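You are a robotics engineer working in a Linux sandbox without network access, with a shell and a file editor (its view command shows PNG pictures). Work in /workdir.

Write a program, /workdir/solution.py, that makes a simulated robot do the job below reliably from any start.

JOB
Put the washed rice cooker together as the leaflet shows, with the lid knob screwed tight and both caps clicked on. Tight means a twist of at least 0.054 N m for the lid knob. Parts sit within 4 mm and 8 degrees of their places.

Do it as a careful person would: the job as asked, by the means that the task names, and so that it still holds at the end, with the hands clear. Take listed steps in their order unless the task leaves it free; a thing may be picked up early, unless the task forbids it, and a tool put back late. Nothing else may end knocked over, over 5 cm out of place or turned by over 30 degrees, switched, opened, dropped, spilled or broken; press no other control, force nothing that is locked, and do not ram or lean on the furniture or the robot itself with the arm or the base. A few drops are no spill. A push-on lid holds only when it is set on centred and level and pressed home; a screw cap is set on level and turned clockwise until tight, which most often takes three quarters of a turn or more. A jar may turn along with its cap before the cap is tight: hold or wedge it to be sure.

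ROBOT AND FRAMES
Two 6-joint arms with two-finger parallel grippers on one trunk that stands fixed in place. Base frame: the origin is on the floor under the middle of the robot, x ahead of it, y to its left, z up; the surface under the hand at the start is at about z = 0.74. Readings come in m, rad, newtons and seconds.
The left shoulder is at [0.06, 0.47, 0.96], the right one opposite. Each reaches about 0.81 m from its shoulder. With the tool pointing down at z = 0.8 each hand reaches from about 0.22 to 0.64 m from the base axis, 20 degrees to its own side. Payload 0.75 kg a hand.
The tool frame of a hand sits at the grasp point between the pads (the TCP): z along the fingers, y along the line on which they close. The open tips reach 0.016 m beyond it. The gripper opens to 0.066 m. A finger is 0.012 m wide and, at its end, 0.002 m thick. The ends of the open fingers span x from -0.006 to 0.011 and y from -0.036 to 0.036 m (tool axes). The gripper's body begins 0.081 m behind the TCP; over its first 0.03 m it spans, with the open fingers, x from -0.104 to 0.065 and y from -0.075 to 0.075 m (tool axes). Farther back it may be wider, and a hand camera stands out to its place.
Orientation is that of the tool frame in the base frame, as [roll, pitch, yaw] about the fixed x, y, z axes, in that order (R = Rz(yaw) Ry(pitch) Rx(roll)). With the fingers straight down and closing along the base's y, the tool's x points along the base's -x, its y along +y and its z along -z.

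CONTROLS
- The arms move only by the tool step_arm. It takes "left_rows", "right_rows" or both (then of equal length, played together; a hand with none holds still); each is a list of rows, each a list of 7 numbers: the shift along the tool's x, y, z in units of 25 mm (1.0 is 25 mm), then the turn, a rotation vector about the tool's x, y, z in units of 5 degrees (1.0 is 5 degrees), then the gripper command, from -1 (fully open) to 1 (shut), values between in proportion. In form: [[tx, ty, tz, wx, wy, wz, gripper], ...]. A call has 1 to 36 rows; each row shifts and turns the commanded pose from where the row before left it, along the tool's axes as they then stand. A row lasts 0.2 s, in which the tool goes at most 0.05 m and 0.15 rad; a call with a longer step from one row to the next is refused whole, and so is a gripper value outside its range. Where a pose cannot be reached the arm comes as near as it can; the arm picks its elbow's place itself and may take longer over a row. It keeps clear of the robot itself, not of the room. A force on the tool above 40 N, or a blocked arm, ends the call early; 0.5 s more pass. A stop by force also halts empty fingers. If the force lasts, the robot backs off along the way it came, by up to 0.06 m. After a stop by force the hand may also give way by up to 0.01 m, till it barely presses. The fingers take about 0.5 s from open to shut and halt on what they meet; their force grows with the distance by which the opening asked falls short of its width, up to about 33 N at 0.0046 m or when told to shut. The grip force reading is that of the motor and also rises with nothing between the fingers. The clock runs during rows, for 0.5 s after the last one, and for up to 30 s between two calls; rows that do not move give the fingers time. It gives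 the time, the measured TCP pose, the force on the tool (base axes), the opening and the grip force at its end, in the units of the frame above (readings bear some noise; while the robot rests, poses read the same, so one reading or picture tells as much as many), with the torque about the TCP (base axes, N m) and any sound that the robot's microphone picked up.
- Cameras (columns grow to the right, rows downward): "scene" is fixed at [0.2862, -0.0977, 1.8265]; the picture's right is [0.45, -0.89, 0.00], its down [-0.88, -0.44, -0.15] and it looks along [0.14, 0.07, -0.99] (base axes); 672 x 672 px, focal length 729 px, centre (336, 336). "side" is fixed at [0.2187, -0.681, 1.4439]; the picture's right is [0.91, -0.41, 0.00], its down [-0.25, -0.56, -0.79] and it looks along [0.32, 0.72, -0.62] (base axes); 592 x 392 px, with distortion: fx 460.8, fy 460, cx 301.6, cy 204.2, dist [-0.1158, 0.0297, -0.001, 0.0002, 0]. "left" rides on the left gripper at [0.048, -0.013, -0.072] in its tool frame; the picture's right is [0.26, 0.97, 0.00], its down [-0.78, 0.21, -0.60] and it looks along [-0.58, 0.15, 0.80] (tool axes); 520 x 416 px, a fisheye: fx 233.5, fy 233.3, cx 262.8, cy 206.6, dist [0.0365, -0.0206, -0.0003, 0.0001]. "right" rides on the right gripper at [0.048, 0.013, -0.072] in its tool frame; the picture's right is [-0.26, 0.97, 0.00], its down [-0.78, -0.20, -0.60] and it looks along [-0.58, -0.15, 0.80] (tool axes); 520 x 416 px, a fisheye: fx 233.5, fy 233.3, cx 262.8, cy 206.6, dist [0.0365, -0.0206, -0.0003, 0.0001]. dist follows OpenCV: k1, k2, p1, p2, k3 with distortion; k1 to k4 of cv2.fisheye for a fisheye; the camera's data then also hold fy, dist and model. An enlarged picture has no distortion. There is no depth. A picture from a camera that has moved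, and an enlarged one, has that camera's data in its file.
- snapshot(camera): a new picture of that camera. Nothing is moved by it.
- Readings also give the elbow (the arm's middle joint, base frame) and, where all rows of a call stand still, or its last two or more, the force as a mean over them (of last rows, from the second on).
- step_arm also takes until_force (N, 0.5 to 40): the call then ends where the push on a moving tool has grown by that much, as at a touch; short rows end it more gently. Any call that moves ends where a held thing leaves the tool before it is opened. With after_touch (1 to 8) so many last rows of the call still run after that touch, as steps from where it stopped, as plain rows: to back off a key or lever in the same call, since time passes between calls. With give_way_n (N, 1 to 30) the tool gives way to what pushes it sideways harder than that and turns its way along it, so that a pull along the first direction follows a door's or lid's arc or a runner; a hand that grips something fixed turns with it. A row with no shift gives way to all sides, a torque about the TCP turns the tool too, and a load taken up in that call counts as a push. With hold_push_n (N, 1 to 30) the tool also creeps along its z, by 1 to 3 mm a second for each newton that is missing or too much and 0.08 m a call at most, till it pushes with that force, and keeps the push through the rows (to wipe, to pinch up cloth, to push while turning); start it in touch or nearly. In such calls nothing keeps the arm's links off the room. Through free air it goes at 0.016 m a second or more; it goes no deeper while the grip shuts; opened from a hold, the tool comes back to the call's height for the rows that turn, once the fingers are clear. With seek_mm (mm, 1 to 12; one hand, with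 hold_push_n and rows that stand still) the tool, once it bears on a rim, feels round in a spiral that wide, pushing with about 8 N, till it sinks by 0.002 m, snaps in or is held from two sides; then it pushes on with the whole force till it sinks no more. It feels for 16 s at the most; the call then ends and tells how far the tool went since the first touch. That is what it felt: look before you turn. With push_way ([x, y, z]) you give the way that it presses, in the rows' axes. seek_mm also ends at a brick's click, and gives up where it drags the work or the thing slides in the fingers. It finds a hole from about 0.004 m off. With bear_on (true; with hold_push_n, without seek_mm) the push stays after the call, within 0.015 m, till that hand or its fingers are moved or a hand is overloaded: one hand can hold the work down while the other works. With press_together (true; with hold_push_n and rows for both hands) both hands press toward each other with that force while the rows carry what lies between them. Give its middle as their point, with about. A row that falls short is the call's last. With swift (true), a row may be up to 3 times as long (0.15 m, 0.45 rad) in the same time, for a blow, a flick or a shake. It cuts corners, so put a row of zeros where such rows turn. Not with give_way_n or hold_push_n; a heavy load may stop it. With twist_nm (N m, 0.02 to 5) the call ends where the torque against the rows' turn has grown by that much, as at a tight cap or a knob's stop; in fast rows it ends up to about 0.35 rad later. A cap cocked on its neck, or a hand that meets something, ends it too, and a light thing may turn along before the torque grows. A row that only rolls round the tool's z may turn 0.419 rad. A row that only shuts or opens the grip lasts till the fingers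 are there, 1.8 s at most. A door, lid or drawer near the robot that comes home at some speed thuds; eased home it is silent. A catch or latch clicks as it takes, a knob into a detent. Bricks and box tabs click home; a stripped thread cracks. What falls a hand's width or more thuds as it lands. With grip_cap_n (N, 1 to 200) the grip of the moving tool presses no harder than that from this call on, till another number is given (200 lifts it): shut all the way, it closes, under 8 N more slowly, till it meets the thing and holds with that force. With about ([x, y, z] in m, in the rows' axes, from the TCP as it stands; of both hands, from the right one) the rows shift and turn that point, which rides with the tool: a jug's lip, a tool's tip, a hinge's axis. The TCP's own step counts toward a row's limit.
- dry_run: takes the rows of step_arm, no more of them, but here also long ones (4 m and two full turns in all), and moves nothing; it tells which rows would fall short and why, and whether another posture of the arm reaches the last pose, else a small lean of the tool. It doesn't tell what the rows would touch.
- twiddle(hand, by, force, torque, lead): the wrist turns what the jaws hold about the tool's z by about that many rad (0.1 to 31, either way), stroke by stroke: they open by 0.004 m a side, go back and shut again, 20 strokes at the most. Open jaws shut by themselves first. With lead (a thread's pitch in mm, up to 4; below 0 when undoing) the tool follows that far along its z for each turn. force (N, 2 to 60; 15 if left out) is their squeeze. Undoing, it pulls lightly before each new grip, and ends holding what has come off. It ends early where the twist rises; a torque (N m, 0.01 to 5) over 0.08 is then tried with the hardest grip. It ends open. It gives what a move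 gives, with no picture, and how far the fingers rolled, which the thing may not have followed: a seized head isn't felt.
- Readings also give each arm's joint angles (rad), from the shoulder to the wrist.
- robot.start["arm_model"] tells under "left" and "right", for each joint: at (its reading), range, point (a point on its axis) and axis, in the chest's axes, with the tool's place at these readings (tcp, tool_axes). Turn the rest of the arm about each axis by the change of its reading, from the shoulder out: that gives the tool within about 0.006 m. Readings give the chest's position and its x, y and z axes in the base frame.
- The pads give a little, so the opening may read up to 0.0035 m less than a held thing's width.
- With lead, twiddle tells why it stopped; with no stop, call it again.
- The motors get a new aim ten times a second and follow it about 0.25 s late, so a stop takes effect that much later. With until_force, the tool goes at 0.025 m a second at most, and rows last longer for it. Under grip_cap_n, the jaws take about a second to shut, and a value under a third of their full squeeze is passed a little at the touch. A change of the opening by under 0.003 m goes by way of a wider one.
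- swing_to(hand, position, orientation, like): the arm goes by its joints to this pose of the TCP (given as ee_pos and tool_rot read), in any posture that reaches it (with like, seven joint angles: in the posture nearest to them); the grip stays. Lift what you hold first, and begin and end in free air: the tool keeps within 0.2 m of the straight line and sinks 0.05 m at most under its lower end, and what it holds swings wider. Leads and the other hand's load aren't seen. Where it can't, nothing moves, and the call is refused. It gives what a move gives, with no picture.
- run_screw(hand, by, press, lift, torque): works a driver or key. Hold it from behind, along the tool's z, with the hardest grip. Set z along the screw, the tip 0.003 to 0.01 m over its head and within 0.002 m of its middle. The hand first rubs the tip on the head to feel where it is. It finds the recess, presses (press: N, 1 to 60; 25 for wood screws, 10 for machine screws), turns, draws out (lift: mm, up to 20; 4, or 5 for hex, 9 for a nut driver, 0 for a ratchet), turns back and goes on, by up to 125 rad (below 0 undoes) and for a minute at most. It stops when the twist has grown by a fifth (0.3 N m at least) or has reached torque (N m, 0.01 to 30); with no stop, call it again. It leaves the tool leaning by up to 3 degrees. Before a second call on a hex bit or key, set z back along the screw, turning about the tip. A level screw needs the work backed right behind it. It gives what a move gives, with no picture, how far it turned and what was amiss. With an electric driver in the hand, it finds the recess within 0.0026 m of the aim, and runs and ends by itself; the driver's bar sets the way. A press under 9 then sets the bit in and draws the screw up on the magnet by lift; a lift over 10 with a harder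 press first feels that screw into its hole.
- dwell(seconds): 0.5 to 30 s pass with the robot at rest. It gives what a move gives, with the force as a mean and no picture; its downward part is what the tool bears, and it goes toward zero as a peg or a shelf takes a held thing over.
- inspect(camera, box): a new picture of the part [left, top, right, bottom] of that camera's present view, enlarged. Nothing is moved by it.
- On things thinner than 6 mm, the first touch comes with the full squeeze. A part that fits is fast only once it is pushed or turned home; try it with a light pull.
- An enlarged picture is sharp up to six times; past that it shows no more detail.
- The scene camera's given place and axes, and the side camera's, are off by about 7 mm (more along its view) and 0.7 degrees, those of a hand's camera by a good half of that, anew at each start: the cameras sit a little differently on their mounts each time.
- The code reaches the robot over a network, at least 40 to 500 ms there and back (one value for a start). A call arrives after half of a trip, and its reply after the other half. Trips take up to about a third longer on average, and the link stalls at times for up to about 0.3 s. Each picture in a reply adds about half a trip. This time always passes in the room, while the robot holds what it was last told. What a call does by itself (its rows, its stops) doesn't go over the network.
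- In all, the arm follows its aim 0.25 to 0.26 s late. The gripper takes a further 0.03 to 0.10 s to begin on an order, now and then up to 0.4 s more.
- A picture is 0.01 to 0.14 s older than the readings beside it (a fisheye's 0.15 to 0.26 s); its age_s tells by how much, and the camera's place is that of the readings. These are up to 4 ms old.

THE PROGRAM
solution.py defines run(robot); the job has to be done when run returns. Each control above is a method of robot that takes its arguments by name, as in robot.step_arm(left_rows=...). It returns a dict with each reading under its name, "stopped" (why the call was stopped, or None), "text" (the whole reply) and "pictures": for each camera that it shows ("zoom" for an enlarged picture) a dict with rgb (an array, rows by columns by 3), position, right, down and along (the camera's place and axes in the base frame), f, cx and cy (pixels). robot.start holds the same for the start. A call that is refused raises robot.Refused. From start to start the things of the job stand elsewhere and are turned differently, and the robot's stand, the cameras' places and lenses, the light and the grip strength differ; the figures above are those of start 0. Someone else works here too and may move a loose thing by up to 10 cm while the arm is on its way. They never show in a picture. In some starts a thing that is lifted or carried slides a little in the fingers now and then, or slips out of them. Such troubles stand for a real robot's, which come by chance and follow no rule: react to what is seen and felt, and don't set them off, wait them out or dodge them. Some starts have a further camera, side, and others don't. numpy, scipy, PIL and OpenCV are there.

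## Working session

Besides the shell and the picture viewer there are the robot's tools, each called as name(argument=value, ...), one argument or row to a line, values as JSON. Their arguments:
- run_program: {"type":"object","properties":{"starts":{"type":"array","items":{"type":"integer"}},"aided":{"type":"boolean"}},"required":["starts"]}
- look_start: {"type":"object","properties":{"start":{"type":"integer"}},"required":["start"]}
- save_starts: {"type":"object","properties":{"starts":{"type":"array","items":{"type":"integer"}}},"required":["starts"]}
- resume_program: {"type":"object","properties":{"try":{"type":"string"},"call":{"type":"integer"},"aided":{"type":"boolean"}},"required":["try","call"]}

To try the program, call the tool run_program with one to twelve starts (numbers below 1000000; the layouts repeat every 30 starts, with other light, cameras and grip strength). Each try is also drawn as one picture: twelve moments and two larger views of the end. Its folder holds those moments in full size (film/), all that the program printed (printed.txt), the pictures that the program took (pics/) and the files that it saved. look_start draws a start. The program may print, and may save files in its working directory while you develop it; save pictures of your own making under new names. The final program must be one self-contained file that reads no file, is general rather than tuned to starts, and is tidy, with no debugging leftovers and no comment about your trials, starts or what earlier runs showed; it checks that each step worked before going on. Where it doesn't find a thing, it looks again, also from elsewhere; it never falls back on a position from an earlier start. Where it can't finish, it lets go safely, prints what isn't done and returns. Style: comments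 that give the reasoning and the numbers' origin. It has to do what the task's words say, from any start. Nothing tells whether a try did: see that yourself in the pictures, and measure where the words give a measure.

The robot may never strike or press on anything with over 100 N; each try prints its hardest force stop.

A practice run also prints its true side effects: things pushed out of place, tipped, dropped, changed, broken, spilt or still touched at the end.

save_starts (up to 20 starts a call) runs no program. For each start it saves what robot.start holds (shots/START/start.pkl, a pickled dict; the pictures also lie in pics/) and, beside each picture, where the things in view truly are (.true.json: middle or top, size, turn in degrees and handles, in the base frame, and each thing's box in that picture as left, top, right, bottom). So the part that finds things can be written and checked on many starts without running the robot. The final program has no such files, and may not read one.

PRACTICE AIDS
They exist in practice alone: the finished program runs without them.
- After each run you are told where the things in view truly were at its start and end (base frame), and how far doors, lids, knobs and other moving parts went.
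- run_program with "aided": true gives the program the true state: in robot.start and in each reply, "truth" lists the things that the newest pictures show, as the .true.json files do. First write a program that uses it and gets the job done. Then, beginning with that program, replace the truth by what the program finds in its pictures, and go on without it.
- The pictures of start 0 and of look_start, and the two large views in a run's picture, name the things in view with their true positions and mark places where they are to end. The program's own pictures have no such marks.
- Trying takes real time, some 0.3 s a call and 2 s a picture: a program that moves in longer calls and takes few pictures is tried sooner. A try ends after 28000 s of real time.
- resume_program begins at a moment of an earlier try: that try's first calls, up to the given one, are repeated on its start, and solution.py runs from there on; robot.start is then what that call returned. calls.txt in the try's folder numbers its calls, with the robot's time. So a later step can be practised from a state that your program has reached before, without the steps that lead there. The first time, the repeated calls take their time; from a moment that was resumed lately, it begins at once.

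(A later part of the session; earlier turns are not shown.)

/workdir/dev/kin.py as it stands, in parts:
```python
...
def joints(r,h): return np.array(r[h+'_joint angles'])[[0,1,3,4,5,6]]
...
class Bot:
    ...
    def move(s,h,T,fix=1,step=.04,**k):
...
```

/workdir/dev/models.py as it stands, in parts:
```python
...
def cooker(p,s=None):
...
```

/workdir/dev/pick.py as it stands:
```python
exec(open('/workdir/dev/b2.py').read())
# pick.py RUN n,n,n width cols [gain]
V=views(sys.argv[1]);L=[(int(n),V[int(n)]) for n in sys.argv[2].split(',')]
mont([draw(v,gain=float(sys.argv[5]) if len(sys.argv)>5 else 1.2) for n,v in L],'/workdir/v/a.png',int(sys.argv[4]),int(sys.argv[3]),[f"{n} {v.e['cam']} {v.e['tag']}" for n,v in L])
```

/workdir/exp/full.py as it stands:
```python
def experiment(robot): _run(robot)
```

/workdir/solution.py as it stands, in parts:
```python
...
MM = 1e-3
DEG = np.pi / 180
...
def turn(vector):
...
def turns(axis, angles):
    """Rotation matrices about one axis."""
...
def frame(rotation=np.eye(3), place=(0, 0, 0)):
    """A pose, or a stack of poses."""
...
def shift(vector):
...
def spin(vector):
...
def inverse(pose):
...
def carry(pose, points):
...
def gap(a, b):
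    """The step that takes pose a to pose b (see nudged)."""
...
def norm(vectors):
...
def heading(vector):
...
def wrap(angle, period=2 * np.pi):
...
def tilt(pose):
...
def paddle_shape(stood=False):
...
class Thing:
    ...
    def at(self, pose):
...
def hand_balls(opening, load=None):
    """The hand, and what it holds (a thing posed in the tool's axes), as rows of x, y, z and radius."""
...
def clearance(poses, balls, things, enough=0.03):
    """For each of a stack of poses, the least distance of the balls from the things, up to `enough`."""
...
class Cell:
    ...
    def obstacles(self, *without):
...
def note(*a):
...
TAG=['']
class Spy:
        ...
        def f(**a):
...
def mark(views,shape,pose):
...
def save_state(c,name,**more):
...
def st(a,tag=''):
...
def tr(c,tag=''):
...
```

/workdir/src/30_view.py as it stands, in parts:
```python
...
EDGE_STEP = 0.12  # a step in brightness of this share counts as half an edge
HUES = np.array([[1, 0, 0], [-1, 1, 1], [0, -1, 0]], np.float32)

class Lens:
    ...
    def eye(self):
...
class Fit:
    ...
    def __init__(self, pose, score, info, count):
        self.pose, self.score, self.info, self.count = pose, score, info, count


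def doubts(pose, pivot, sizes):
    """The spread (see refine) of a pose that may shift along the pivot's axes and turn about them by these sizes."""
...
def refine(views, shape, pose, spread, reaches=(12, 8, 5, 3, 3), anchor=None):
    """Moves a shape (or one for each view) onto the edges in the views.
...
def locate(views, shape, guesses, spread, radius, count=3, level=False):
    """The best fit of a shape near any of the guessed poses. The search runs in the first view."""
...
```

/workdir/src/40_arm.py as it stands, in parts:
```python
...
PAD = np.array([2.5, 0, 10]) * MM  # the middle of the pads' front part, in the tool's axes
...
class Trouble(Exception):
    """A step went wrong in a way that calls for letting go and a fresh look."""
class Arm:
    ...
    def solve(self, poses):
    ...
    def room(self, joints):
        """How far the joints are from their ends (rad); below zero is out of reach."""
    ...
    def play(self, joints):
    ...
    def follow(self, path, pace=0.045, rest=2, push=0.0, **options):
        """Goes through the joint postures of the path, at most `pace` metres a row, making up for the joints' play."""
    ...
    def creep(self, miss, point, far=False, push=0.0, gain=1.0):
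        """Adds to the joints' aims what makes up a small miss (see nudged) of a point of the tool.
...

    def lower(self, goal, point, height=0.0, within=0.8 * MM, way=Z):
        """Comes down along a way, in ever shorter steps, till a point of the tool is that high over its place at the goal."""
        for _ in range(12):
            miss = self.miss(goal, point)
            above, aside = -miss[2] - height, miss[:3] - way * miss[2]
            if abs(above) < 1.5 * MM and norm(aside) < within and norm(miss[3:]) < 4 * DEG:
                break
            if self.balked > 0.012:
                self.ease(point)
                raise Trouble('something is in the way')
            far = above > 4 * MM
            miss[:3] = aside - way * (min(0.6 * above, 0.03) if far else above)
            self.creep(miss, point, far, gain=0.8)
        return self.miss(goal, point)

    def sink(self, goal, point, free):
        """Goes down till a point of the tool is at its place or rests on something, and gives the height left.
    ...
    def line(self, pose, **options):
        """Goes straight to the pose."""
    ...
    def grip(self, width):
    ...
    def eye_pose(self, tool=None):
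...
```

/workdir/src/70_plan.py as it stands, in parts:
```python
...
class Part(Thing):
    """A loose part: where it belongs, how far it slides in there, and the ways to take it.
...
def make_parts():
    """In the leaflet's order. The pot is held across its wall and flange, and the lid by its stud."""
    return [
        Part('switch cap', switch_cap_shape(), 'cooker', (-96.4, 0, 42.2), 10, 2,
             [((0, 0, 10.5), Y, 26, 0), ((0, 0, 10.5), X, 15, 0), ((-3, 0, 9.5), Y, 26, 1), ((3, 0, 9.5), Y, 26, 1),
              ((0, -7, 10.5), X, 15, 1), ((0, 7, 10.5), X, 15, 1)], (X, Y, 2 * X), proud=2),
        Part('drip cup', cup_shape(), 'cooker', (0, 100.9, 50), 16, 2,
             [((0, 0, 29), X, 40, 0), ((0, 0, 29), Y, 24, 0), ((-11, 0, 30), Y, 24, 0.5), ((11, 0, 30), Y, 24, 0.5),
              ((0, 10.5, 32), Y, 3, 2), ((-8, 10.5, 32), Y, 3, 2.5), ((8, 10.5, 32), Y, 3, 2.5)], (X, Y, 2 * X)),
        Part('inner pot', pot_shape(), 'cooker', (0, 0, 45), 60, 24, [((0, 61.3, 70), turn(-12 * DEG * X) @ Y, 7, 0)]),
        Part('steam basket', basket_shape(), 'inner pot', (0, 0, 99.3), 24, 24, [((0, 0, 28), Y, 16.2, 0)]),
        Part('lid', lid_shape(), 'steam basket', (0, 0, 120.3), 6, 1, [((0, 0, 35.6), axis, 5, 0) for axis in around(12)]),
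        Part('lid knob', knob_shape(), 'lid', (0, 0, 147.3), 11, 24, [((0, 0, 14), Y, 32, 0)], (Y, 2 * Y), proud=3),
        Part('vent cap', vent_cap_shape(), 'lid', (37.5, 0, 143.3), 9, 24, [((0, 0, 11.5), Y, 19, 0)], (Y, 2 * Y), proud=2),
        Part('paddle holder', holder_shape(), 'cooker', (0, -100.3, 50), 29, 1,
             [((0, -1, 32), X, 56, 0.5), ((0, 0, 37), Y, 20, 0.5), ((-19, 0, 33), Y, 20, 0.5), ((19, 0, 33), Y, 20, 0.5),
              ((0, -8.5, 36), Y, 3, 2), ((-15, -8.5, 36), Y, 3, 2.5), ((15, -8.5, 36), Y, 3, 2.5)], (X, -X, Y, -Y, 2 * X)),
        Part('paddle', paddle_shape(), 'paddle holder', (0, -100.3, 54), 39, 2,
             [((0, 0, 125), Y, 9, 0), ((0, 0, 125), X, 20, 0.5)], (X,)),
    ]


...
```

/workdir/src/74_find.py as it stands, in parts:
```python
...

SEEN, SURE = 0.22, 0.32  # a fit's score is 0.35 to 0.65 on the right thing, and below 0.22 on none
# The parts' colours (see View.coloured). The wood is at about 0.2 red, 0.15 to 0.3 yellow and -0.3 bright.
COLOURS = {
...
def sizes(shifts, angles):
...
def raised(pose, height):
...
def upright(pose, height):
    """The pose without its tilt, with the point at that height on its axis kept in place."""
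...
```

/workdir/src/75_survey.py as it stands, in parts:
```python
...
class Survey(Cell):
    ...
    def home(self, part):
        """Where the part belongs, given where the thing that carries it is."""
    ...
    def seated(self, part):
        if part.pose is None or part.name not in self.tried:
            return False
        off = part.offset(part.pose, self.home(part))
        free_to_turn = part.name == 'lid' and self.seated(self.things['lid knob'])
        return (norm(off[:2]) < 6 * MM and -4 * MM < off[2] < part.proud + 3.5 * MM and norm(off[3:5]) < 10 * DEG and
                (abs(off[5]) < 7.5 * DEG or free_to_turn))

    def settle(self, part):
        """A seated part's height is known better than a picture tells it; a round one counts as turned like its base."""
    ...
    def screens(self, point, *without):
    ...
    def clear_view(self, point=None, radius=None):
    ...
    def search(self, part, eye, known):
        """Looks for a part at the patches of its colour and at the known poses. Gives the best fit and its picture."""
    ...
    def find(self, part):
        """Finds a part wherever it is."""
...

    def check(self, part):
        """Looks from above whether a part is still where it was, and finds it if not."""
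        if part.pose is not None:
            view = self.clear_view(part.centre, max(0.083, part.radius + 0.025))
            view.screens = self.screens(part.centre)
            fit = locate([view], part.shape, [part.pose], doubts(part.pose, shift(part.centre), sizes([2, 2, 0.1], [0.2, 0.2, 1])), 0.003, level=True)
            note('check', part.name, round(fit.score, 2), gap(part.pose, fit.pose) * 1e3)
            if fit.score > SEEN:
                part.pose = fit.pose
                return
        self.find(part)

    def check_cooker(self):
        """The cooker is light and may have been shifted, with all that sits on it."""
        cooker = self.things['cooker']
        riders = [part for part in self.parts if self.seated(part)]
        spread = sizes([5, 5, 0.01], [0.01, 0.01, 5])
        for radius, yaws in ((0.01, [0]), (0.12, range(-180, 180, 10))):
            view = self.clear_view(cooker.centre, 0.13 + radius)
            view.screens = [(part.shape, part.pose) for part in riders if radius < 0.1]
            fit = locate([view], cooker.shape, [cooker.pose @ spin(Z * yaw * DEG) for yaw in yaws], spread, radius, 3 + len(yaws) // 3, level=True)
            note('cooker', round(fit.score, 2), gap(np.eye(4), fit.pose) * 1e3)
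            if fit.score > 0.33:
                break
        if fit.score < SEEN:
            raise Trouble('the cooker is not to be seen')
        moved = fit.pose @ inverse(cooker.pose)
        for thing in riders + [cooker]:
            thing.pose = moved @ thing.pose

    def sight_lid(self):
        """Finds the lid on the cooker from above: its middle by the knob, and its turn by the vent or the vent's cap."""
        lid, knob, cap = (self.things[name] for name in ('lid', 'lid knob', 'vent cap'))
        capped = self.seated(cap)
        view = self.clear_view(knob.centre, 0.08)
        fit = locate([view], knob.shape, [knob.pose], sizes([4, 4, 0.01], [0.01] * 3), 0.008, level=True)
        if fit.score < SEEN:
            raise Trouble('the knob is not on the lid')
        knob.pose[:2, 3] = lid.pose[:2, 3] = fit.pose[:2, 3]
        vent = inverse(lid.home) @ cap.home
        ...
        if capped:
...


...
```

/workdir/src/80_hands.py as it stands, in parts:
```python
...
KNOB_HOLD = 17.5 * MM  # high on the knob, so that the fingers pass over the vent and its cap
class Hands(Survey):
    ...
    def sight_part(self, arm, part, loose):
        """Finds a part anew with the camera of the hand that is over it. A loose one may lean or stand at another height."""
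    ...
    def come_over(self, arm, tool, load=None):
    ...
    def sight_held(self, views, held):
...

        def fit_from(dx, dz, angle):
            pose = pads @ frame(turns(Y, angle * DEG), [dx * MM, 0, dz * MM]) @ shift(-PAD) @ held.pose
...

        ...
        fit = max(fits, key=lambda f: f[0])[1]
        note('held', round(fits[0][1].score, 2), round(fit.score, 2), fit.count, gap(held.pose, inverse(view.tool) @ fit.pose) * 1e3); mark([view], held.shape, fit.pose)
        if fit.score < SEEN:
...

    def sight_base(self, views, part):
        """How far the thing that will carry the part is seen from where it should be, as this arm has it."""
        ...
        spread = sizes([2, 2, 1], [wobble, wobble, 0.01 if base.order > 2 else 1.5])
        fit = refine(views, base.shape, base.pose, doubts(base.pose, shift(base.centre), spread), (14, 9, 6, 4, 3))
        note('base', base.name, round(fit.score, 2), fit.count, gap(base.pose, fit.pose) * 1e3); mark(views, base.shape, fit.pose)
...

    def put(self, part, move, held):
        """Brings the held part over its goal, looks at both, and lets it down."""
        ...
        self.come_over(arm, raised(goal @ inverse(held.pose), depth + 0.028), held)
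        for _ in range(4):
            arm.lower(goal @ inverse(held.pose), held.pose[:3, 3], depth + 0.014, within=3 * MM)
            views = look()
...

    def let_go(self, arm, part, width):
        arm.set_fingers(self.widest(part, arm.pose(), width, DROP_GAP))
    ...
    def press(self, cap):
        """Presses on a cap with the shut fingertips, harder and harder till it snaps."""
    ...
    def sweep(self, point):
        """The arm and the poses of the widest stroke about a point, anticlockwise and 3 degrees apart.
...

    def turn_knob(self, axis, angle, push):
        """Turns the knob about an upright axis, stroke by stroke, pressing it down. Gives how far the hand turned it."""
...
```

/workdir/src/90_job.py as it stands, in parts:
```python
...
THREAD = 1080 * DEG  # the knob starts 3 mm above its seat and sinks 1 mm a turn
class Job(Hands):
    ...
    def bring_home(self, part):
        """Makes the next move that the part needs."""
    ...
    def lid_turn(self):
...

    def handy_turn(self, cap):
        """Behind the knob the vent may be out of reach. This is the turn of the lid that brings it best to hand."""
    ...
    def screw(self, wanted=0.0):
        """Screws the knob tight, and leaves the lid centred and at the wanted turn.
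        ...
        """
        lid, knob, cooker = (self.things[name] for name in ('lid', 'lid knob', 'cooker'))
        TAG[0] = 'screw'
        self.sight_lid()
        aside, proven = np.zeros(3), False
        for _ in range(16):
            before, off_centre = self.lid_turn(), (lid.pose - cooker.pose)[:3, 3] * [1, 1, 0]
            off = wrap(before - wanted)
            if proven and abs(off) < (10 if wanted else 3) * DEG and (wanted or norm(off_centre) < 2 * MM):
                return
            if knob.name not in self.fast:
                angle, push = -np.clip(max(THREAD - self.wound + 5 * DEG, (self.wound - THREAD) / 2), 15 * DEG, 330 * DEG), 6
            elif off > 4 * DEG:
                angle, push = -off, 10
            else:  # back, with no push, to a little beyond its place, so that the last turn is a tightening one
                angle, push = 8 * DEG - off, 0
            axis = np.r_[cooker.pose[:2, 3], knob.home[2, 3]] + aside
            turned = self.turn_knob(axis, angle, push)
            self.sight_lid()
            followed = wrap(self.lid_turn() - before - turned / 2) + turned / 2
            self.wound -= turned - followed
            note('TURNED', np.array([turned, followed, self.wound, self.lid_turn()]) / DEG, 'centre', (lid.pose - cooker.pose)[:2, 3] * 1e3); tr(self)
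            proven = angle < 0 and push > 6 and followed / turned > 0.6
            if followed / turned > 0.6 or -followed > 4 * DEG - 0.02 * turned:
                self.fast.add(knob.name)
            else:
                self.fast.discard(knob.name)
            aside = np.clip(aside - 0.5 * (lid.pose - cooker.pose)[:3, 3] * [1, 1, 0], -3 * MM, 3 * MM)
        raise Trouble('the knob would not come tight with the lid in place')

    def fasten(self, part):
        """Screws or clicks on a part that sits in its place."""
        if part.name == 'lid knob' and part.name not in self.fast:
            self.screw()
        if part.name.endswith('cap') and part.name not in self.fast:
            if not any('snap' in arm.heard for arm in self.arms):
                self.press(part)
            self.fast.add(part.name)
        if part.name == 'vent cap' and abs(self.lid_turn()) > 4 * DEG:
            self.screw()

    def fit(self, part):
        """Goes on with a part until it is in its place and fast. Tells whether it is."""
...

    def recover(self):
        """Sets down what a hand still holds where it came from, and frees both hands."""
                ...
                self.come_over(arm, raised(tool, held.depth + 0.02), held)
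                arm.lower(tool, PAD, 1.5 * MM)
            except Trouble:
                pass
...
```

View /workdir/v/a.png

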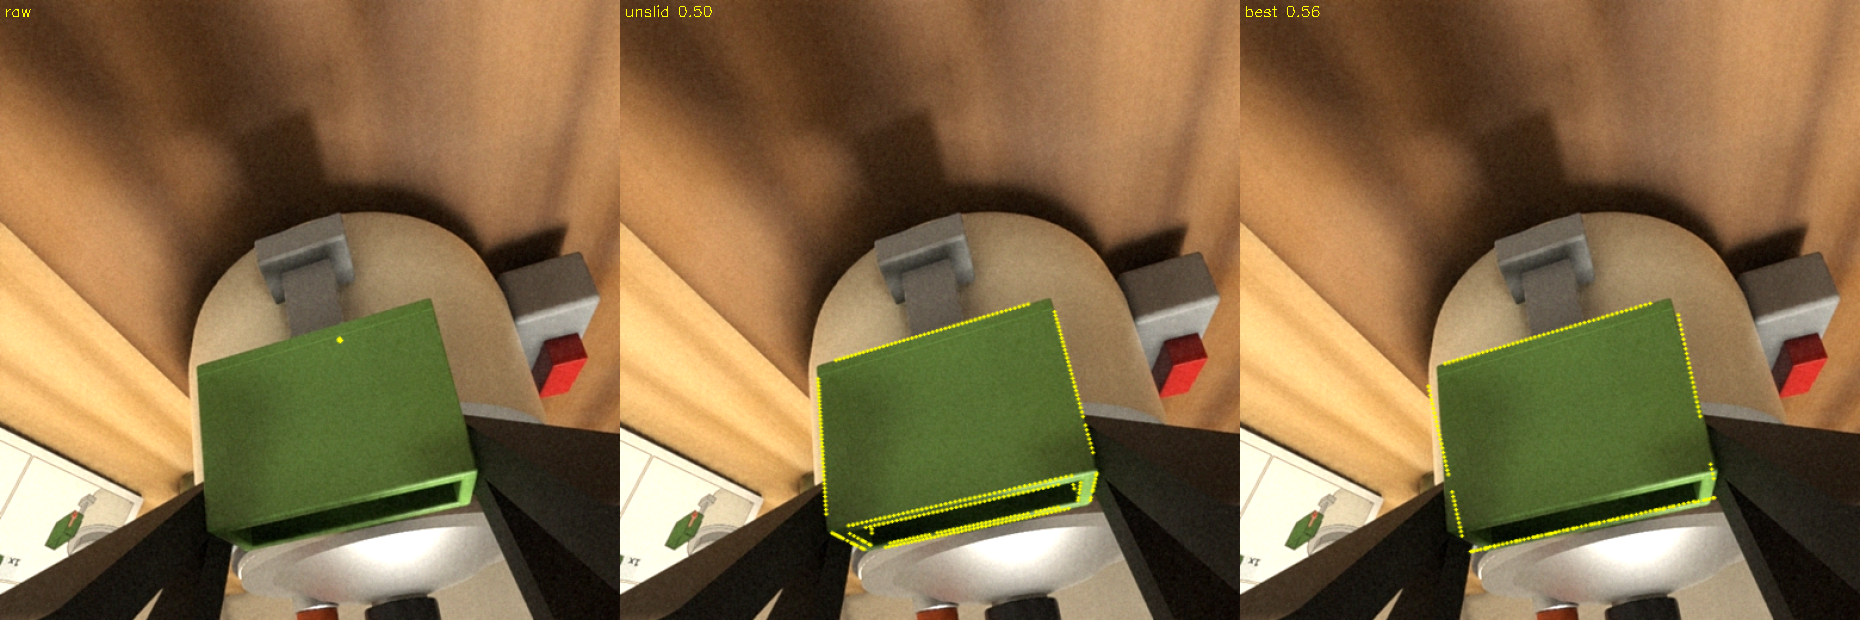

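```bash
cd /workdir; grep -v '   sink' runs/037_start62/notes.txt | tail -62 | cut -c1-150; tail -20 runs/037_start62/printed.txt | cut -c1-200
```

```text
[1279 2892s] TROUBLE the cooker is not to be seen
[1280 2893s] cooker 0.24 [ 10.   -5.   -0.   -0.1   0.  -38. ]
[1281 2896s] cooker 0.18 [  6.8  -2.2  -0.   -0.1   0.  -37.4]
[1281 2896s] TROUBLE the cooker is not to be seen
[1282 2898s] cooker 0.24 [  9.9  -5.   -0.   -0.1   0.  -38.5]
[1283 2900s] cooker 0.19 [  6.7  -2.2  -0.   -0.1   0.  -37.2]
[1283 2900s] TROUBLE the cooker is not to be seen
[1284 2902s] cooker 0.26 [  9.6  -5.   -0.   -0.1   0.  -15.8]
[1285 2904s] cooker 0.17 [  6.6  -2.2  -0.   -0.1   0.  -26. ]
[1285 2904s] TROUBLE the cooker is not to be seen
[1286 2906s] cooker 0.26 [  9.6  -5.   -0.   -0.1   0.  -16. ]
[1287 2908s] cooker 0.17 [  6.1  -2.   -0.   -0.1   0.  -28.6]
[1287 2908s] TROUBLE the cooker is not to be seen
[1288 2910s] cooker 0.26 [  9.6  -5.   -0.   -0.1   0.  -15.6]
[1289 2913s] cooker 0.18 [  6.6  -2.2  -0.   -0.1   0.  -39.8]
[1289 2913s] TROUBLE the cooker is not to be seen
[1290 2915s] cooker 0.24 [ 10.   -5.   -0.   -0.1   0.  -37.8]
[1291 2918s] cooker 0.18 [  6.7  -2.2  -0.   -0.1   0.  -38.9]
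[1291 2918s] TROUBLE the cooker is not to be seen
[1292 2920s] cooker 0.26 [  9.6  -5.   -0.   -0.1   0.  -15.9]
[1293 2922s] cooker 0.17 [  6.6  -2.1  -0.   -0.1   0.  -31.1]
[1293 2922s] TROUBLE the cooker is not to be seen
[1294 2924s] cooker 0.26 [  9.6  -5.   -0.   -0.1   0.  -16.1]
[1295 2927s] cooker 0.17 [  6.6  -2.2  -0.   -0.1   0.  -32.4]
[1295 2927s] TROUBLE the cooker is not to be seen
[1296 2928s] cooker 0.26 [  9.6  -5.   -0.   -0.1   0.  -15.1]
[1297 2931s] cooker 0.18 [  6.9  -2.3  -0.   -0.1   0.  -38.3]
[1297 2931s] TROUBLE the cooker is not to be seen
[1298 2933s] cooker 0.24 [  9.9  -5.   -0.   -0.1   0.  -38.4]
[1299 2935s] cooker 0.18 [  6.7  -2.2  -0.   -0.1   0.  -36.8]
[1299 2935s] TROUBLE the cooker is not to be seen
[1300 2937s] cooker 0.26 [  9.6  -5.   -0.   -0.1   0.  -15.9]
[1301 2940s] cooker 0.18 [  6.5  -2.1  -0.   -0.1   0.  -39.4]
[1301 2940s] TROUBLE the cooker is not to be seen
[1302 2942s] cooker 0.26 [  9.6  -5.   -0.   -0.1   0.  -15.8]
[1303 2944s] cooker 0.17 [  6.5  -2.1  -0.   -0.1   0.  -25.5]
[1303 2944s] TROUBLE the cooker is not to be seen
[1304 2946s] cooker 0.27 [  9.6  -5.   -0.   -0.1   0.  -15.3]
[1305 2949s] cooker 0.17 [  6.6  -2.2  -0.   -0.1   0.  -25.8]
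[1305 2949s] TROUBLE the cooker is not to be seen
[1306 2950s] cooker 0.26 [  9.6  -5.   -0.   -0.1   0.  -16. ]
[1307 2953s] cooker 0.18 [  6.7  -2.2  -0.   -0.1   0.  -38.9]
[1307 2953s] TROUBLE the cooker is not to be seen
[1308 2955s] cooker 0.26 [  9.6  -5.   -0.   -0.1   0.  -15.8]
[1309 2957s] cooker 0.17 [  6.5  -2.2  -0.   -0.1   0.  -26.3]
[1309 2957s] TROUBLE the cooker is not to be seen
[1310 2959s] cooker 0.25 [  9.9  -5.   -0.   -0.1   0.  -38.4]
[1311 2962s] cooker 0.17 [  6.2  -2.1  -0.   -0.1   0.  -27. ]
[1311 2962s] TROUBLE the cooker is not to be seen
[1312 2964s] cooker 0.24 [ 10.   -5.   -0.   -0.1   0.  -38. ]
[1313 2967s] cooker 0.18 [  6.5  -2.1  -0.   -0.1   0.  -39.9]
[1313 2967s] TROUBLE the cooker is not to be seen
[1314 2969s] cooker 0.24 [  9.9  -5.   -0.   -0.1   0.  -38. ]
[1315 2971s] cooker 0.18 [  6.7  -2.2  -0.   -0.1   0.  -37.2]
[1315 2971s] TROUBLE the cooker is not to be seen
[1316 2973s] cooker 0.27 [  9.6  -5.   -0.   -0.1   0.  -15.4]
[1317 2976s] cooker 0.18 [  6.7  -2.2  -0.   -0.1   0.  -38. ]
[1317 2976s] TROUBLE the cooker is not to be seen
[1318 2978s] cooker 0.26 [  9.6  -5.   -0.   -0.1   0.  -16.1]
[1319 2980s] cooker 0.19 [  6.7  -2.2  -0.   -0.1   0.  -38.8]
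[1319 2980s] TROUBLE the cooker is not to be seen
[1319 2980s] end
vent cap: the cooker is not to be seen; looking again
vent cap: the cooker is not to be seen; looking again
vent cap: the cooker is not to be seen; looking again
vent cap: the cooker is not to be seen; looking again
vent cap: the cooker is not to be seen; looking again
vent cap: the cooker is not to be seen; looking again
vent cap: the cooker is not to be seen; looking again
paddle holder: the cooker is not to be seen; looking again
paddle holder: the cooker is not to be seen; looking again
paddle holder: the cooker is not to be seen; looking again
paddle holder: the cooker is not to be seen; looking again
paddle holder: the cooker is not to be seen; looking again
paddle holder: the cooker is not to be seen; looking again
paddle holder: the cooker is not to be seen; looking again
paddle holder: the cooker is not to be seen; looking again
paddle holder: the cooker is not to be seen; looking again
paddle holder: the cooker is not to be seen; looking again
paddle holder: the cooker is not to be seen; looking again
paddle holder: the cooker is not to be seen; looking again
Not done: vent cap, paddle holder, paddle.
```

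```bash
cd /workdir; grep -v '   sink' runs/037_start62/notes.txt | awk -F'[][ ]' '$2>=1165 && $2<=1262' | grep -v TURNED | cut -c1-190 | grep -E 'cooker|TROUBLE|FIT|>>|=====|truth' | head -30; ulimit -v 3000000; python3 dev/pick.py 037_start62 1280,1281 600 2 1.4
```

```text
[1171 2685s] TROUBLE no way to take the paddle to its place
[1172 2687s] cooker 0.68 [  3.9  -3.   -0.   -0.   -0.  -15.6]
[1180 2701s] TROUBLE no way to take the paddle to its place
[1181 2702s] cooker 0.68 [  3.9  -3.   -0.   -0.   -0.  -15.6]
[1189 2716s] TROUBLE no way to take the paddle to its place
[1190 2718s] cooker 0.67 [  3.9  -3.   -0.   -0.1  -0.  -15.6]
[1198 2732s] TROUBLE no way to take the paddle to its place
[1199 2734s] cooker 0.68 [  3.9  -3.   -0.   -0.1  -0.  -15.7]
[1207 2750s] TROUBLE no way to take the paddle to its place
[1208 2752s] cooker 0.68 [  3.9  -3.   -0.   -0.1  -0.  -15.6]
[1216 2767s] TROUBLE no way to take the paddle to its place
[1217 2770s] cooker 0.68 [  3.9  -3.   -0.   -0.1  -0.  -15.6]
[1225 2785s] TROUBLE no way to take the paddle to its place
[1226 2787s] cooker 0.68 [  3.9  -3.   -0.   -0.1  -0.  -15.6]
[1229 2792s] TROUBLE no way to take the paddle to its place
[1230 2794s] cooker 0.68 [  3.9  -3.   -0.   -0.1  -0.  -15.6]
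[1233 2799s] TROUBLE no way to take the paddle to its place
[1234 2800s] cooker 0.68 [  3.9  -3.   -0.   -0.1  -0.  -15.8]
[1242 2815s] TROUBLE no way to take the paddle to its place
[1242 2815s] FIT paddle False {'vent cap', 'lid knob', 'switch cap'}
[1242 2815s]    truth paddle rice padd [ 410. -150.  772.] y90.0 t104; rice cook [555.  62. 802.] y-91.0 t0;
[1243 2817s] cooker 0.67 [  3.9  -3.   -0.   -0.1   0.  -16. ]
[1245 2819s] cooker 0.63 [  3.7  -2.9  -0.   -0.1   0.  -16.7]
[1247 2821s] cooker 0.5 [  3.1  -2.8  -0.   -0.1   0.  -19.2]
[1249 2823s] cooker 0.35 [ 1.2 -2.2 -0.  -0.1  0.  -9.4]
[1251 2831s] TROUBLE the vent is not to be seen
[1252 2832s] cooker 0.29 [ -1.6  -2.8  -0.   -0.1   0.  -23.3]
[1253 2834s] cooker 0.22 [ -1.8  -2.4  -0.   -0.1   0.  -51.5]
```

View /workdir/v/a.png

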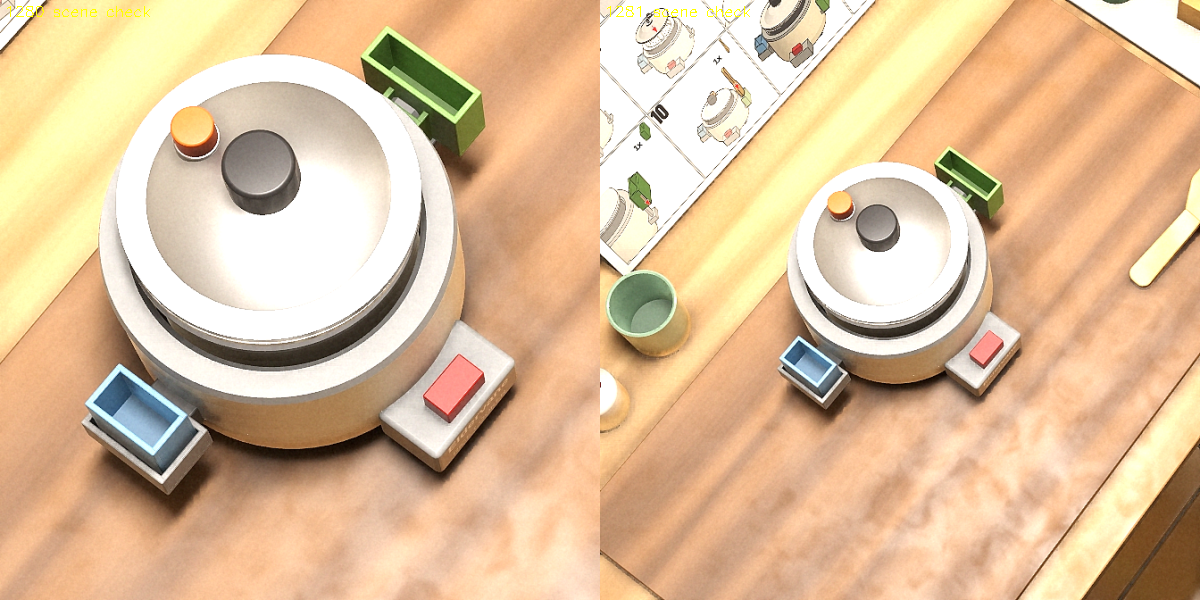

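```bash
cd /workdir; cp -r src bak/src_038; cat > /tmp/p1.py <<'E'
def sub(f,a,b):
    s=open(f).read()
    assert s.count(a)==1,(f,s.count(a),a[:60])
    open(f,'w').write(s.replace(a,b))
def between(f,a,b,new):
    s=open(f).read();i=s.index(a);j=s.index(b,i) if b else len(s)
    open(f,'w').write(s[:i]+new+s[j:])
E
cat > /tmp/e1.py <<'E'
exec(open('/tmp/p1.py').read())
A='src/40_arm.py'
between(A,"    def lower(self","            if self.balked > 0.012",'''    def lower(self, goal, point, height=0.0, within=0.8 * MM, way=Z, floor=-np.inf):
        """Comes down along a way, in ever shorter steps, till a point of the tool is that high over its place at the goal.

        Every step lands a millimetre or so off by chance, so less is asked after some. A point that gets
        below the height `floor` has slipped into its place, and is left there.
        """
        for count in range(12):
            miss = self.miss(goal, point)
            above, aside, slack = -miss[2] - height, miss[:3] - way * miss[2], max(0.25 + 0.15 * count, 1)
            if -miss[2] < floor or (max(abs(above) / (1.5 * MM), norm(aside) / within) < slack and norm(miss[3:]) < 4 * DEG):
                break
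''')
V='src/30_view.py'
sub(V,'''        self.pose, self.score, self.info, self.count = pose, score, info, count
''','''        self.pose, self.score, self.info, self.count = pose, score, info, count
        # A wrong pose may score well by the few edges that it shows; the right one has more of them agree.
        self.evidence = (score - SEEN) * count
''')
sub(V,'''HUES = np''','''SEEN, SURE = 0.22, 0.32  # a fit's score is 0.35 to 0.65 on the right thing, and below 0.22 on none
HUES = np''')
sub('src/74_find.py','''SEEN, SURE = 0.22, 0.32  # a fit's score is 0.35 to 0.65 on the right thing, and below 0.22 on none
''','')
P='src/70_plan.py'
between(P,"        Part('paddle', paddle_shape()","    ]\n",'''        # The holder droops outward. A paddle that stands near its outer wall leans least.
        Part('paddle', paddle_shape(), 'paddle holder', (0, -101.3, 54), 39, 2,
             [((0, 0, 92), Y, 9, 0), ((0, 0, 92), X, 18, 0.5), ((0, 0, 125), Y, 9, 1.5), ((0, 0, 125), X, 20, 2),
              ((0, -4, 92), X, 18, 2), ((0, 4, 92), X, 18, 2)], (X,)),
''')
S='src/75_survey.py'
sub(S,'''        free_to_turn = part.name''','''        if part.name == 'paddle':  # little of it shows from above, but only its holder can keep it upright there
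            return norm(off[:3]) < 16 * MM and norm(off[3:5]) < 15 * DEG
        free_to_turn = part.name''')
between(S,"    def check(self, part):","    def check_cooker",'''    def still_there(self, part):
        """Looks from above whether a part is where it was."""
        view = self.clear_view(part.centre, max(0.083, part.radius + 0.025))
        view.screens = self.screens(part.centre)
        spread = doubts(part.pose, shift(part.centre), sizes([2, 2, 0.1], [0.2, 0.2, 1]))
        fit = locate([view], part.shape, [part.pose], spread, 0.003, level=True)
        note('check', part.name, round(fit.score, 2), gap(part.pose, fit.pose) * 1e3); mark([view], part.shape, fit.pose)
        if fit.score > SEEN:
            part.pose = fit.pose
        return fit.score > SEEN

    def check(self, part):
        if part.pose is None or not self.still_there(part):
            self.find(part)

    def strayed(self, part):
        """Tells whether a fitted part has left its place and is clearly seen at another."""
        pose = part.pose
        if not self.still_there(part):
            fit, _ = self.search(part, self.clear_view, [pose])
            if fit.score > SURE and norm(carry(fit.pose, part.middle) - part.centre) > 0.015:
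                return True
        part.pose = pose
        return False

''')
sub(S,'''        moved = fit.pose @ inverse(cooker.pose)
        for thing in riders + [cooker]:
            thing.pose = moved @ thing.pose
''','''        for part in riders:
            part.pose = fit.pose @ inverse(cooker.pose) @ part.pose
        cooker.pose = fit.pose
''')
sub(S,"sizes([4, 4, 0.01], [0.01] * 3), 0.008, level=True)","sizes([4, 4, 0.01], [0.01] * 3), 0.012, level=True)")
H='src/80_hands.py'
between(H,"        def fit_from(dx","        note('held'",'''        def fit_from(dx, dz, angle, reaches=(20, 14, 9, 6, 4, 3)):
            pose = pads @ frame(turns(Y, angle * DEG), [dx * MM, 0, dz * MM]) @ shift(-PAD) @ held.pose
            return refine([view], held.shape, pose, doubts(pose, pads, sizes([1.5, 0.4, 1.5], [2, 5, 2])), reaches)

        fits = [fit_from(0, 0, 0), fit_from(0, 0, 0, (9, 6, 4, 3))]
        slid = [fit_from(*start) for start in itertools.product((0, -4, 4), (0, -4, 4), (0, -10, 10)) if any(start)]
        if max(fit.score for fit in fits + slid) < 0.4:
            slid += [fit_from(*start) for start in itertools.product((-9, -4, 0, 4, 9), (-9, 0, 5, 10), (-32, -20, 0, 20, 32))]
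        fit = max(fits + slid, key=lambda f: f.evidence * (1.15 if f in fits else 1))  # most parts don't slide
''')
sub(H,"round(fits[0][1].score, 2)","round(fits[0].score, 2), fits[0].count")
between(H,"        fit = refine(views, base.shape","    def put(self",'''        spread = doubts(base.pose, shift(base.centre), spread)
        fit = refine(views, base.shape, base.pose, spread, (14, 9, 6, 4, 3))
        plain = base.order <= 2 and fit.count > 60  # the round ones are mostly hidden by what goes into them
        if plain and fit.score < SURE:
            pushed = locate(views, base.shape, [base.pose], spread, 0.01, level=True)
            fit = pushed if pushed.score > fit.score + 0.04 else fit
        note('base', base.name, round(fit.score, 2), fit.count, gap(base.pose, fit.pose) * 1e3); mark(views, base.shape, fit.pose)
        if plain and fit.score < SEEN:
            raise Trouble(f'the {base.name} is not where it should be')
        return fit.pose @ inverse(base.pose) if fit.evidence > 3 else np.eye(4)

''')
between(H,"        for _ in range(4):\n            arm.lower(goal @","    def let_go",'''        for attempt in range(5):
            arm.lower(goal @ inverse(held.pose), held.pose[:3, 3], depth + 0.014, within=3 * MM)
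            views = look()
            aim = upright(self.sight_base(views, part) @ goal, depth) if fitting else goal
            if fitting and part.base == 'lid':  # it lies loosely on the stack, and a try may have shifted it
                self.things['lid'].pose[:2, 3] += (aim - goal)[:2, 3]
                goal = shift((aim - goal)[:3, 3] * [1, 1, 0]) @ goal
            tool = aim @ inverse(held.pose)
            way = np.array([raised(goal @ inverse(held.pose), height) for height in (0, depth / 2, depth)])
            free = clearance(way, hand_balls(move.width), self.obstacles(part.name)).min()
            note('room', arm.room(arm.solve(way)), 'free %.1f' % (free * 1e3), 'elbow %.2f' % arm.joints[2])
            if arm.room(arm.solve(way)).min() < -0.06 or free < -1 * MM:
                raise Trouble(f'the {part.name} has turned too far in the fingers')
            if self.seat(arm, tool, held.pose[:3, 3], depth, attempt):
                if not (fitting and part.proud):
                    break
                # A small part that has merely been pushed back in the fingers would fall off when let go.
                look()
                if carry(arm.pose(), held.pose[:3, 3])[2] - aim[2, 3] < depth - 3 * MM:
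                    break
            arm.line(raised(tool, depth + 0.028), pace=0.012)
        else:
            raise Trouble(f'the {part.name} would not go in')
        part.pose, part.lies_flat = upright(arm.pose() @ held.pose, 0) if fitting else goal, not fitting
        part.pose[2, 3] = goal[2, 3]
        self.let_go(arm, part, move.width)
        TAG[0] = 'after'
        self.sight_part(arm, part, loose=fitting)

    def seat(self, arm, goal, foot, depth, attempt=0):
        """Lets a part down. Where it meets a rim, it is lifted and tried again a little aside. Tells whether it is in."""
        # A picture tells least along its line of sight, so the search is widest that way. The long parts have more play.
        sight = turns(Z, heading(goal[:3, 3] - arm.eye_pose(goal)[:3, 3]))
        stride = np.array([0.7, 0.4, 0]) * MM * (2 if depth > 0.03 else 1)
        height, wedged = depth, 0
        for peck in (0, 2 * attempt + 1, 2 * attempt + 2):
            aside = turns(Z, 2.4 * peck)[:, 0] * np.sqrt(peck)  # turns of the golden angle cover a disc evenly
            aim = shift(sight @ (aside * stride)) @ goal
            miss = arm.lower(aim, foot, height + 2.5 * MM, 0.5 * MM if depth < 0.012 or peck else 1 * MM, floor=height - 2.5 * MM)
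            note('peck', peck, (aim - goal)[:2, 3] * 1e3, 'hover', miss * 1e3)
            height = min(arm.sink(aim, foot, depth - 3 * MM), depth)
            wedged += height < depth - 4 * MM
            if height < 3 * MM or wedged > 2:
                return True
        return False

''')
between(H,"    def turn_knob(self",None,'''    def turn_knob(self, angle, push):
        """Turns the knob stroke by stroke, pressing it down, and leads it to the cooker's axis. Gives the hand's turn."""
        knob = self.things['lid knob']
        point = np.r_[self.things['cooker'].pose[:2, 3], knob.home[2, 3] + KNOB_HOLD]
        arm, tools = self.sweep(point)
        span = (len(tools) - 1) * 3 * DEG
        strokes = max(int(np.ceil(abs(angle) / span)), 1)
        middle = spin(Z * span / 2) @ shift(-point) @ tools[0]
        path = frame(turns(Z, np.linspace(-0.5, 0.5, len(tools)) * angle / strokes), point) @ middle
        note('strokes', arm.name, strokes, angle / strokes / DEG, 'lean', 180 - tilt(path[0]) / DEG)
        arm.opening, turned = 0.044, 0.0
        self.come_over(arm, raised(path[0], 0.03))
        # Shutting takes the knob to the middle between the fingers, so the arm's error that way has to be known.
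        astray, seen, across = (knob.pose[:3, 3] - point) * [1, 1, 0], knob.at(knob.pose), path[0][:3, 1]
        if strokes == 1:
            self.sight_part(arm, seen, loose=True)
        error = across * ((seen.centre - knob.centre) @ across)
        path, point = shift(error) @ path, point + error
        for stroke in range(strokes):
            if stroke:
                arm.follow(arm.solve(raised(path[::-1], 6 * MM)))
            miss = arm.lower(shift(astray) @ path[0], PAD, 1 * MM, within=1.5 * MM)
            arm.grip(0.032)
            before = arm.pose()
            hub, astray = carry(inverse(before), point + astray) * [1, 0, 1], 0 * astray
            arm.creep(np.zeros(6), PAD, push=push)
            st(arm, 'push')
            arm.follow(arm.solve(raised(path[1:], -miss[2])), pace=0.024 if abs(angle) > 0.5 else 0.006, push=push)
            st(arm, 'turn')
            for _ in range(3 * (strokes == 1 and push > 0)):
                miss = np.r_[(point - carry(arm.pose(), hub)) * [1, 1, 0], gap(arm.pose(), path[-1])[3:]]
                note('   centre', miss * 1e3)
                if norm(miss[:3]) > 0.8 * MM:
                    arm.creep(miss, hub, push=4, gain=0.8)
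            turned += gap(before, arm.pose())[5]
            arm.opening = 0.044  # the fingers are quicker than the arm, so they are off before the push is
            arm.follow([arm.joints])
        arm.line(raised(arm.pose(), 0.03), pace=0.012)
        return turned
''')
J='src/90_job.py'
sub(J,'''    def handy_turn(''','''    def lid_shift(self):
        return norm((self.things['lid'].pose - self.things['cooker'].pose)[:2, 3])

    def handy_turn(''')
between(J,"        lid, knob, cooker = (self","    def recover",'''        TAG[0] = 'screw'
        self.sight_lid()
        proven = False
        for count in range(18):
            before = self.lid_turn()
            off = wrap(before - wanted)
            if proven and abs(off) < (10 if wanted else 3.5) * DEG:
                if wanted or self.lid_shift() < (1.6 + 0.1 * count) * MM:  # well within the 4 mm that are asked
                    return
                self.turn_knob(0, 4)
                self.sight_lid()
                note('CENTRED', self.lid_turn() / DEG, self.lid_shift() * 1e3); tr(self)
                continue
            if 'lid knob' not in self.fast:
                angle, push = -np.clip(max(THREAD - self.wound + 5 * DEG, (self.wound - THREAD) / 2), 15 * DEG, 330 * DEG), 6
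            elif off > 4 * DEG:
                angle, push = -off, 10
            else:  # back, with no push, to a little beyond its place, so that the last turn is a tightening one
                angle, push = 8 * DEG - off, 0
            turned = self.turn_knob(angle, push)
            self.sight_lid()
            followed = wrap(self.lid_turn() - before - turned / 2) + turned / 2
            self.wound -= turned - followed
            note('TURNED', np.array([turned, followed, self.wound, self.lid_turn()]) / DEG, 'centre', (self.things['lid'].pose - self.things['cooker'].pose)[:2, 3] * 1e3); tr(self)
            proven = push > 6 and followed / turned > 0.6
            if followed / turned > 0.6 or -followed > 4 * DEG - 0.02 * turned:
                self.fast.add('lid knob')
            else:
                self.fast.discard('lid knob')
        raise Trouble('the knob would not come tight with the lid in place')

    def fasten(self, part):
        """Screws or clicks on a part that sits in its place."""
        if part.name == 'lid knob':
            self.screw()
        if part.name.endswith('cap') and part.name not in self.fast:
            if not any('snap' in arm.heard for arm in self.arms):
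                self.press(part)
            self.fast.add(part.name)
        if part.name == 'vent cap' and 'lid knob' in self.fast:
            self.sight_lid()
            note('LID', self.lid_turn() / DEG, self.lid_shift() * 1e3); tr(self)
            if abs(self.lid_turn()) > 4.5 * DEG or self.lid_shift() > 2.8 * MM:
                self.screw()

    def fit(self, part, look):
        """Goes on with a part, after a look at it, until it is in its place and fast. Tells whether it is."""
        troubles = []
        for arm in self.arms:
            arm.heard = ''
        for _ in range(14):
            try:
                if look:
                    TAG[0] = 'check'
                    self.check_cooker()
                    look(part)
                    look = None
                if self.seated(part):
                    self.settle(part)
                    self.fasten(part)
                    return True
                self.fast.discard(part.name)
                self.bring_home(part)
            except (Trouble, self.robot.Refused, np.linalg.LinAlgError) as trouble:
                print(f'{part.name}: {trouble}.'); note('TROUBLE', trouble)
                self.recover()
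                look = self.find
                troubles.append(str(trouble))
                if troubles.count(str(trouble)) > 4:
                    break
        return False

    def work(self):
        """Fits all parts, then looks over the ones that show. Gives the names of those that are not done."""
        done = {'cooker': True}
        for part in self.parts:
            done[part.name] = done[part.base] and self.fit(part, self.check)
            note('FIT', part.name, done[part.name], self.fast); tr(self, part.name); save_state(self, f's{self.parts.index(part) + 1}.pkl')
        TAG[0] = 'review'
        self.check_cooker()
        for part in self.parts:
            if done[part.name] and part.name not in ('inner pot', 'steam basket', 'lid') and self.strayed(part):
                done[part.name] = self.fit(part, self.find)
        return [name for name in done if not done[name]]

''')
sub(J,'''                arm.lower(tool, PAD, 1.5 * MM)
''','''                if held.name == 'paddle' and tilt(origin) < 0.3:  # it came from its stand, and would fall beside it
                    any(self.seat(arm, tool, held.pose[:3, 3], 0.032, attempt) for attempt in range(3))
                else:
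                    arm.lower(tool, PAD, 1.5 * MM)
''')
E
python3 /tmp/e1.py && python3 dev/build.py exp/full.py && python3 -m py_compile solution.py && cat dev/sim.py | head -40
```

```text
exec(open('/workdir/dev/b2.py').read())
from truth import truth
LONG={'pot':'inner pot','basket':'steam basket','lid':'lid','cup':'drip cup','holder':'paddle holder','paddle':'paddle','knob':'lid knob','vent':'vent cap','switch':'switch cap'}
PARTS=make_parts()
def true_pose(part,t,c):
    R=turns(Z,(t['yaw']+90)*DEG);tl=t['tilt']*DEG
    if t['tilt']==90: R=R@turn((X if part.name=='paddle holder' else Y)*tl)
    elif t['tilt']>5: R=turn(Y*tl*(1 if part.name=='lid' else -1))@R
    return frame(R,np.array(t['centre'])-c-R@part.middle)
def layout(n):
    d=truth(n);c=np.r_[np.array(d['cooker']['centre'][:2])-[-.015,.011],.75]
    ce=Cell(Fake(pickle.load(open(f'/workdir/shots/{n}/start.pkl','rb'))))
    for a in ce.arms: a.base=shift(-c);a.set_errors(a.errors)
    for p in PARTS:
        k=[k for k in LONG if LONG[k]==p.name][0];ce.things[p.name]=p.at(true_pose(p,d[k],c))
    ce.things['stand']=Thing('stand',stand_shape(),shift([-.16,-.276,0]))
    ce.things['trunk']=Thing('trunk', Shape().block(cuboid(-200, 195, -700, 700, 500, 820), spacing=0),ce.arms[0].base)
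    return ce
def desc(m):
    f=lambda T:'%d@%d'%((np.pi-tilt(T))/DEG,heading(T[:3,2])/DEG)
    return f"{m.arm.name[0].upper()}w{m.width*1e3:.0f}:{f(m.pick)}>{f(m.drop)}({m.cost:.0f})"
if __name__=='__main__':
    print([(p.name,p.grasps.shape[:2]) for p in PARTS])
    for n in [int(a) for a in sys.argv[1:]] or range(30):
        ce=layout(n);s=f'{n}';t=time.time()
        for p in PARTS:
            p=ce.things[p.name];ms=plan(ce.arms,p,ce.obstacles(p.name),shift(Z*p.proud)@p.home);s+=f' |{p.name.split()[-1][:3]} '+(' '.join(desc(m) for m in ms) or 'NONE');p.pose=p.home
        print(s,'%.0fs'%(time.time()-t),flush=True)
```

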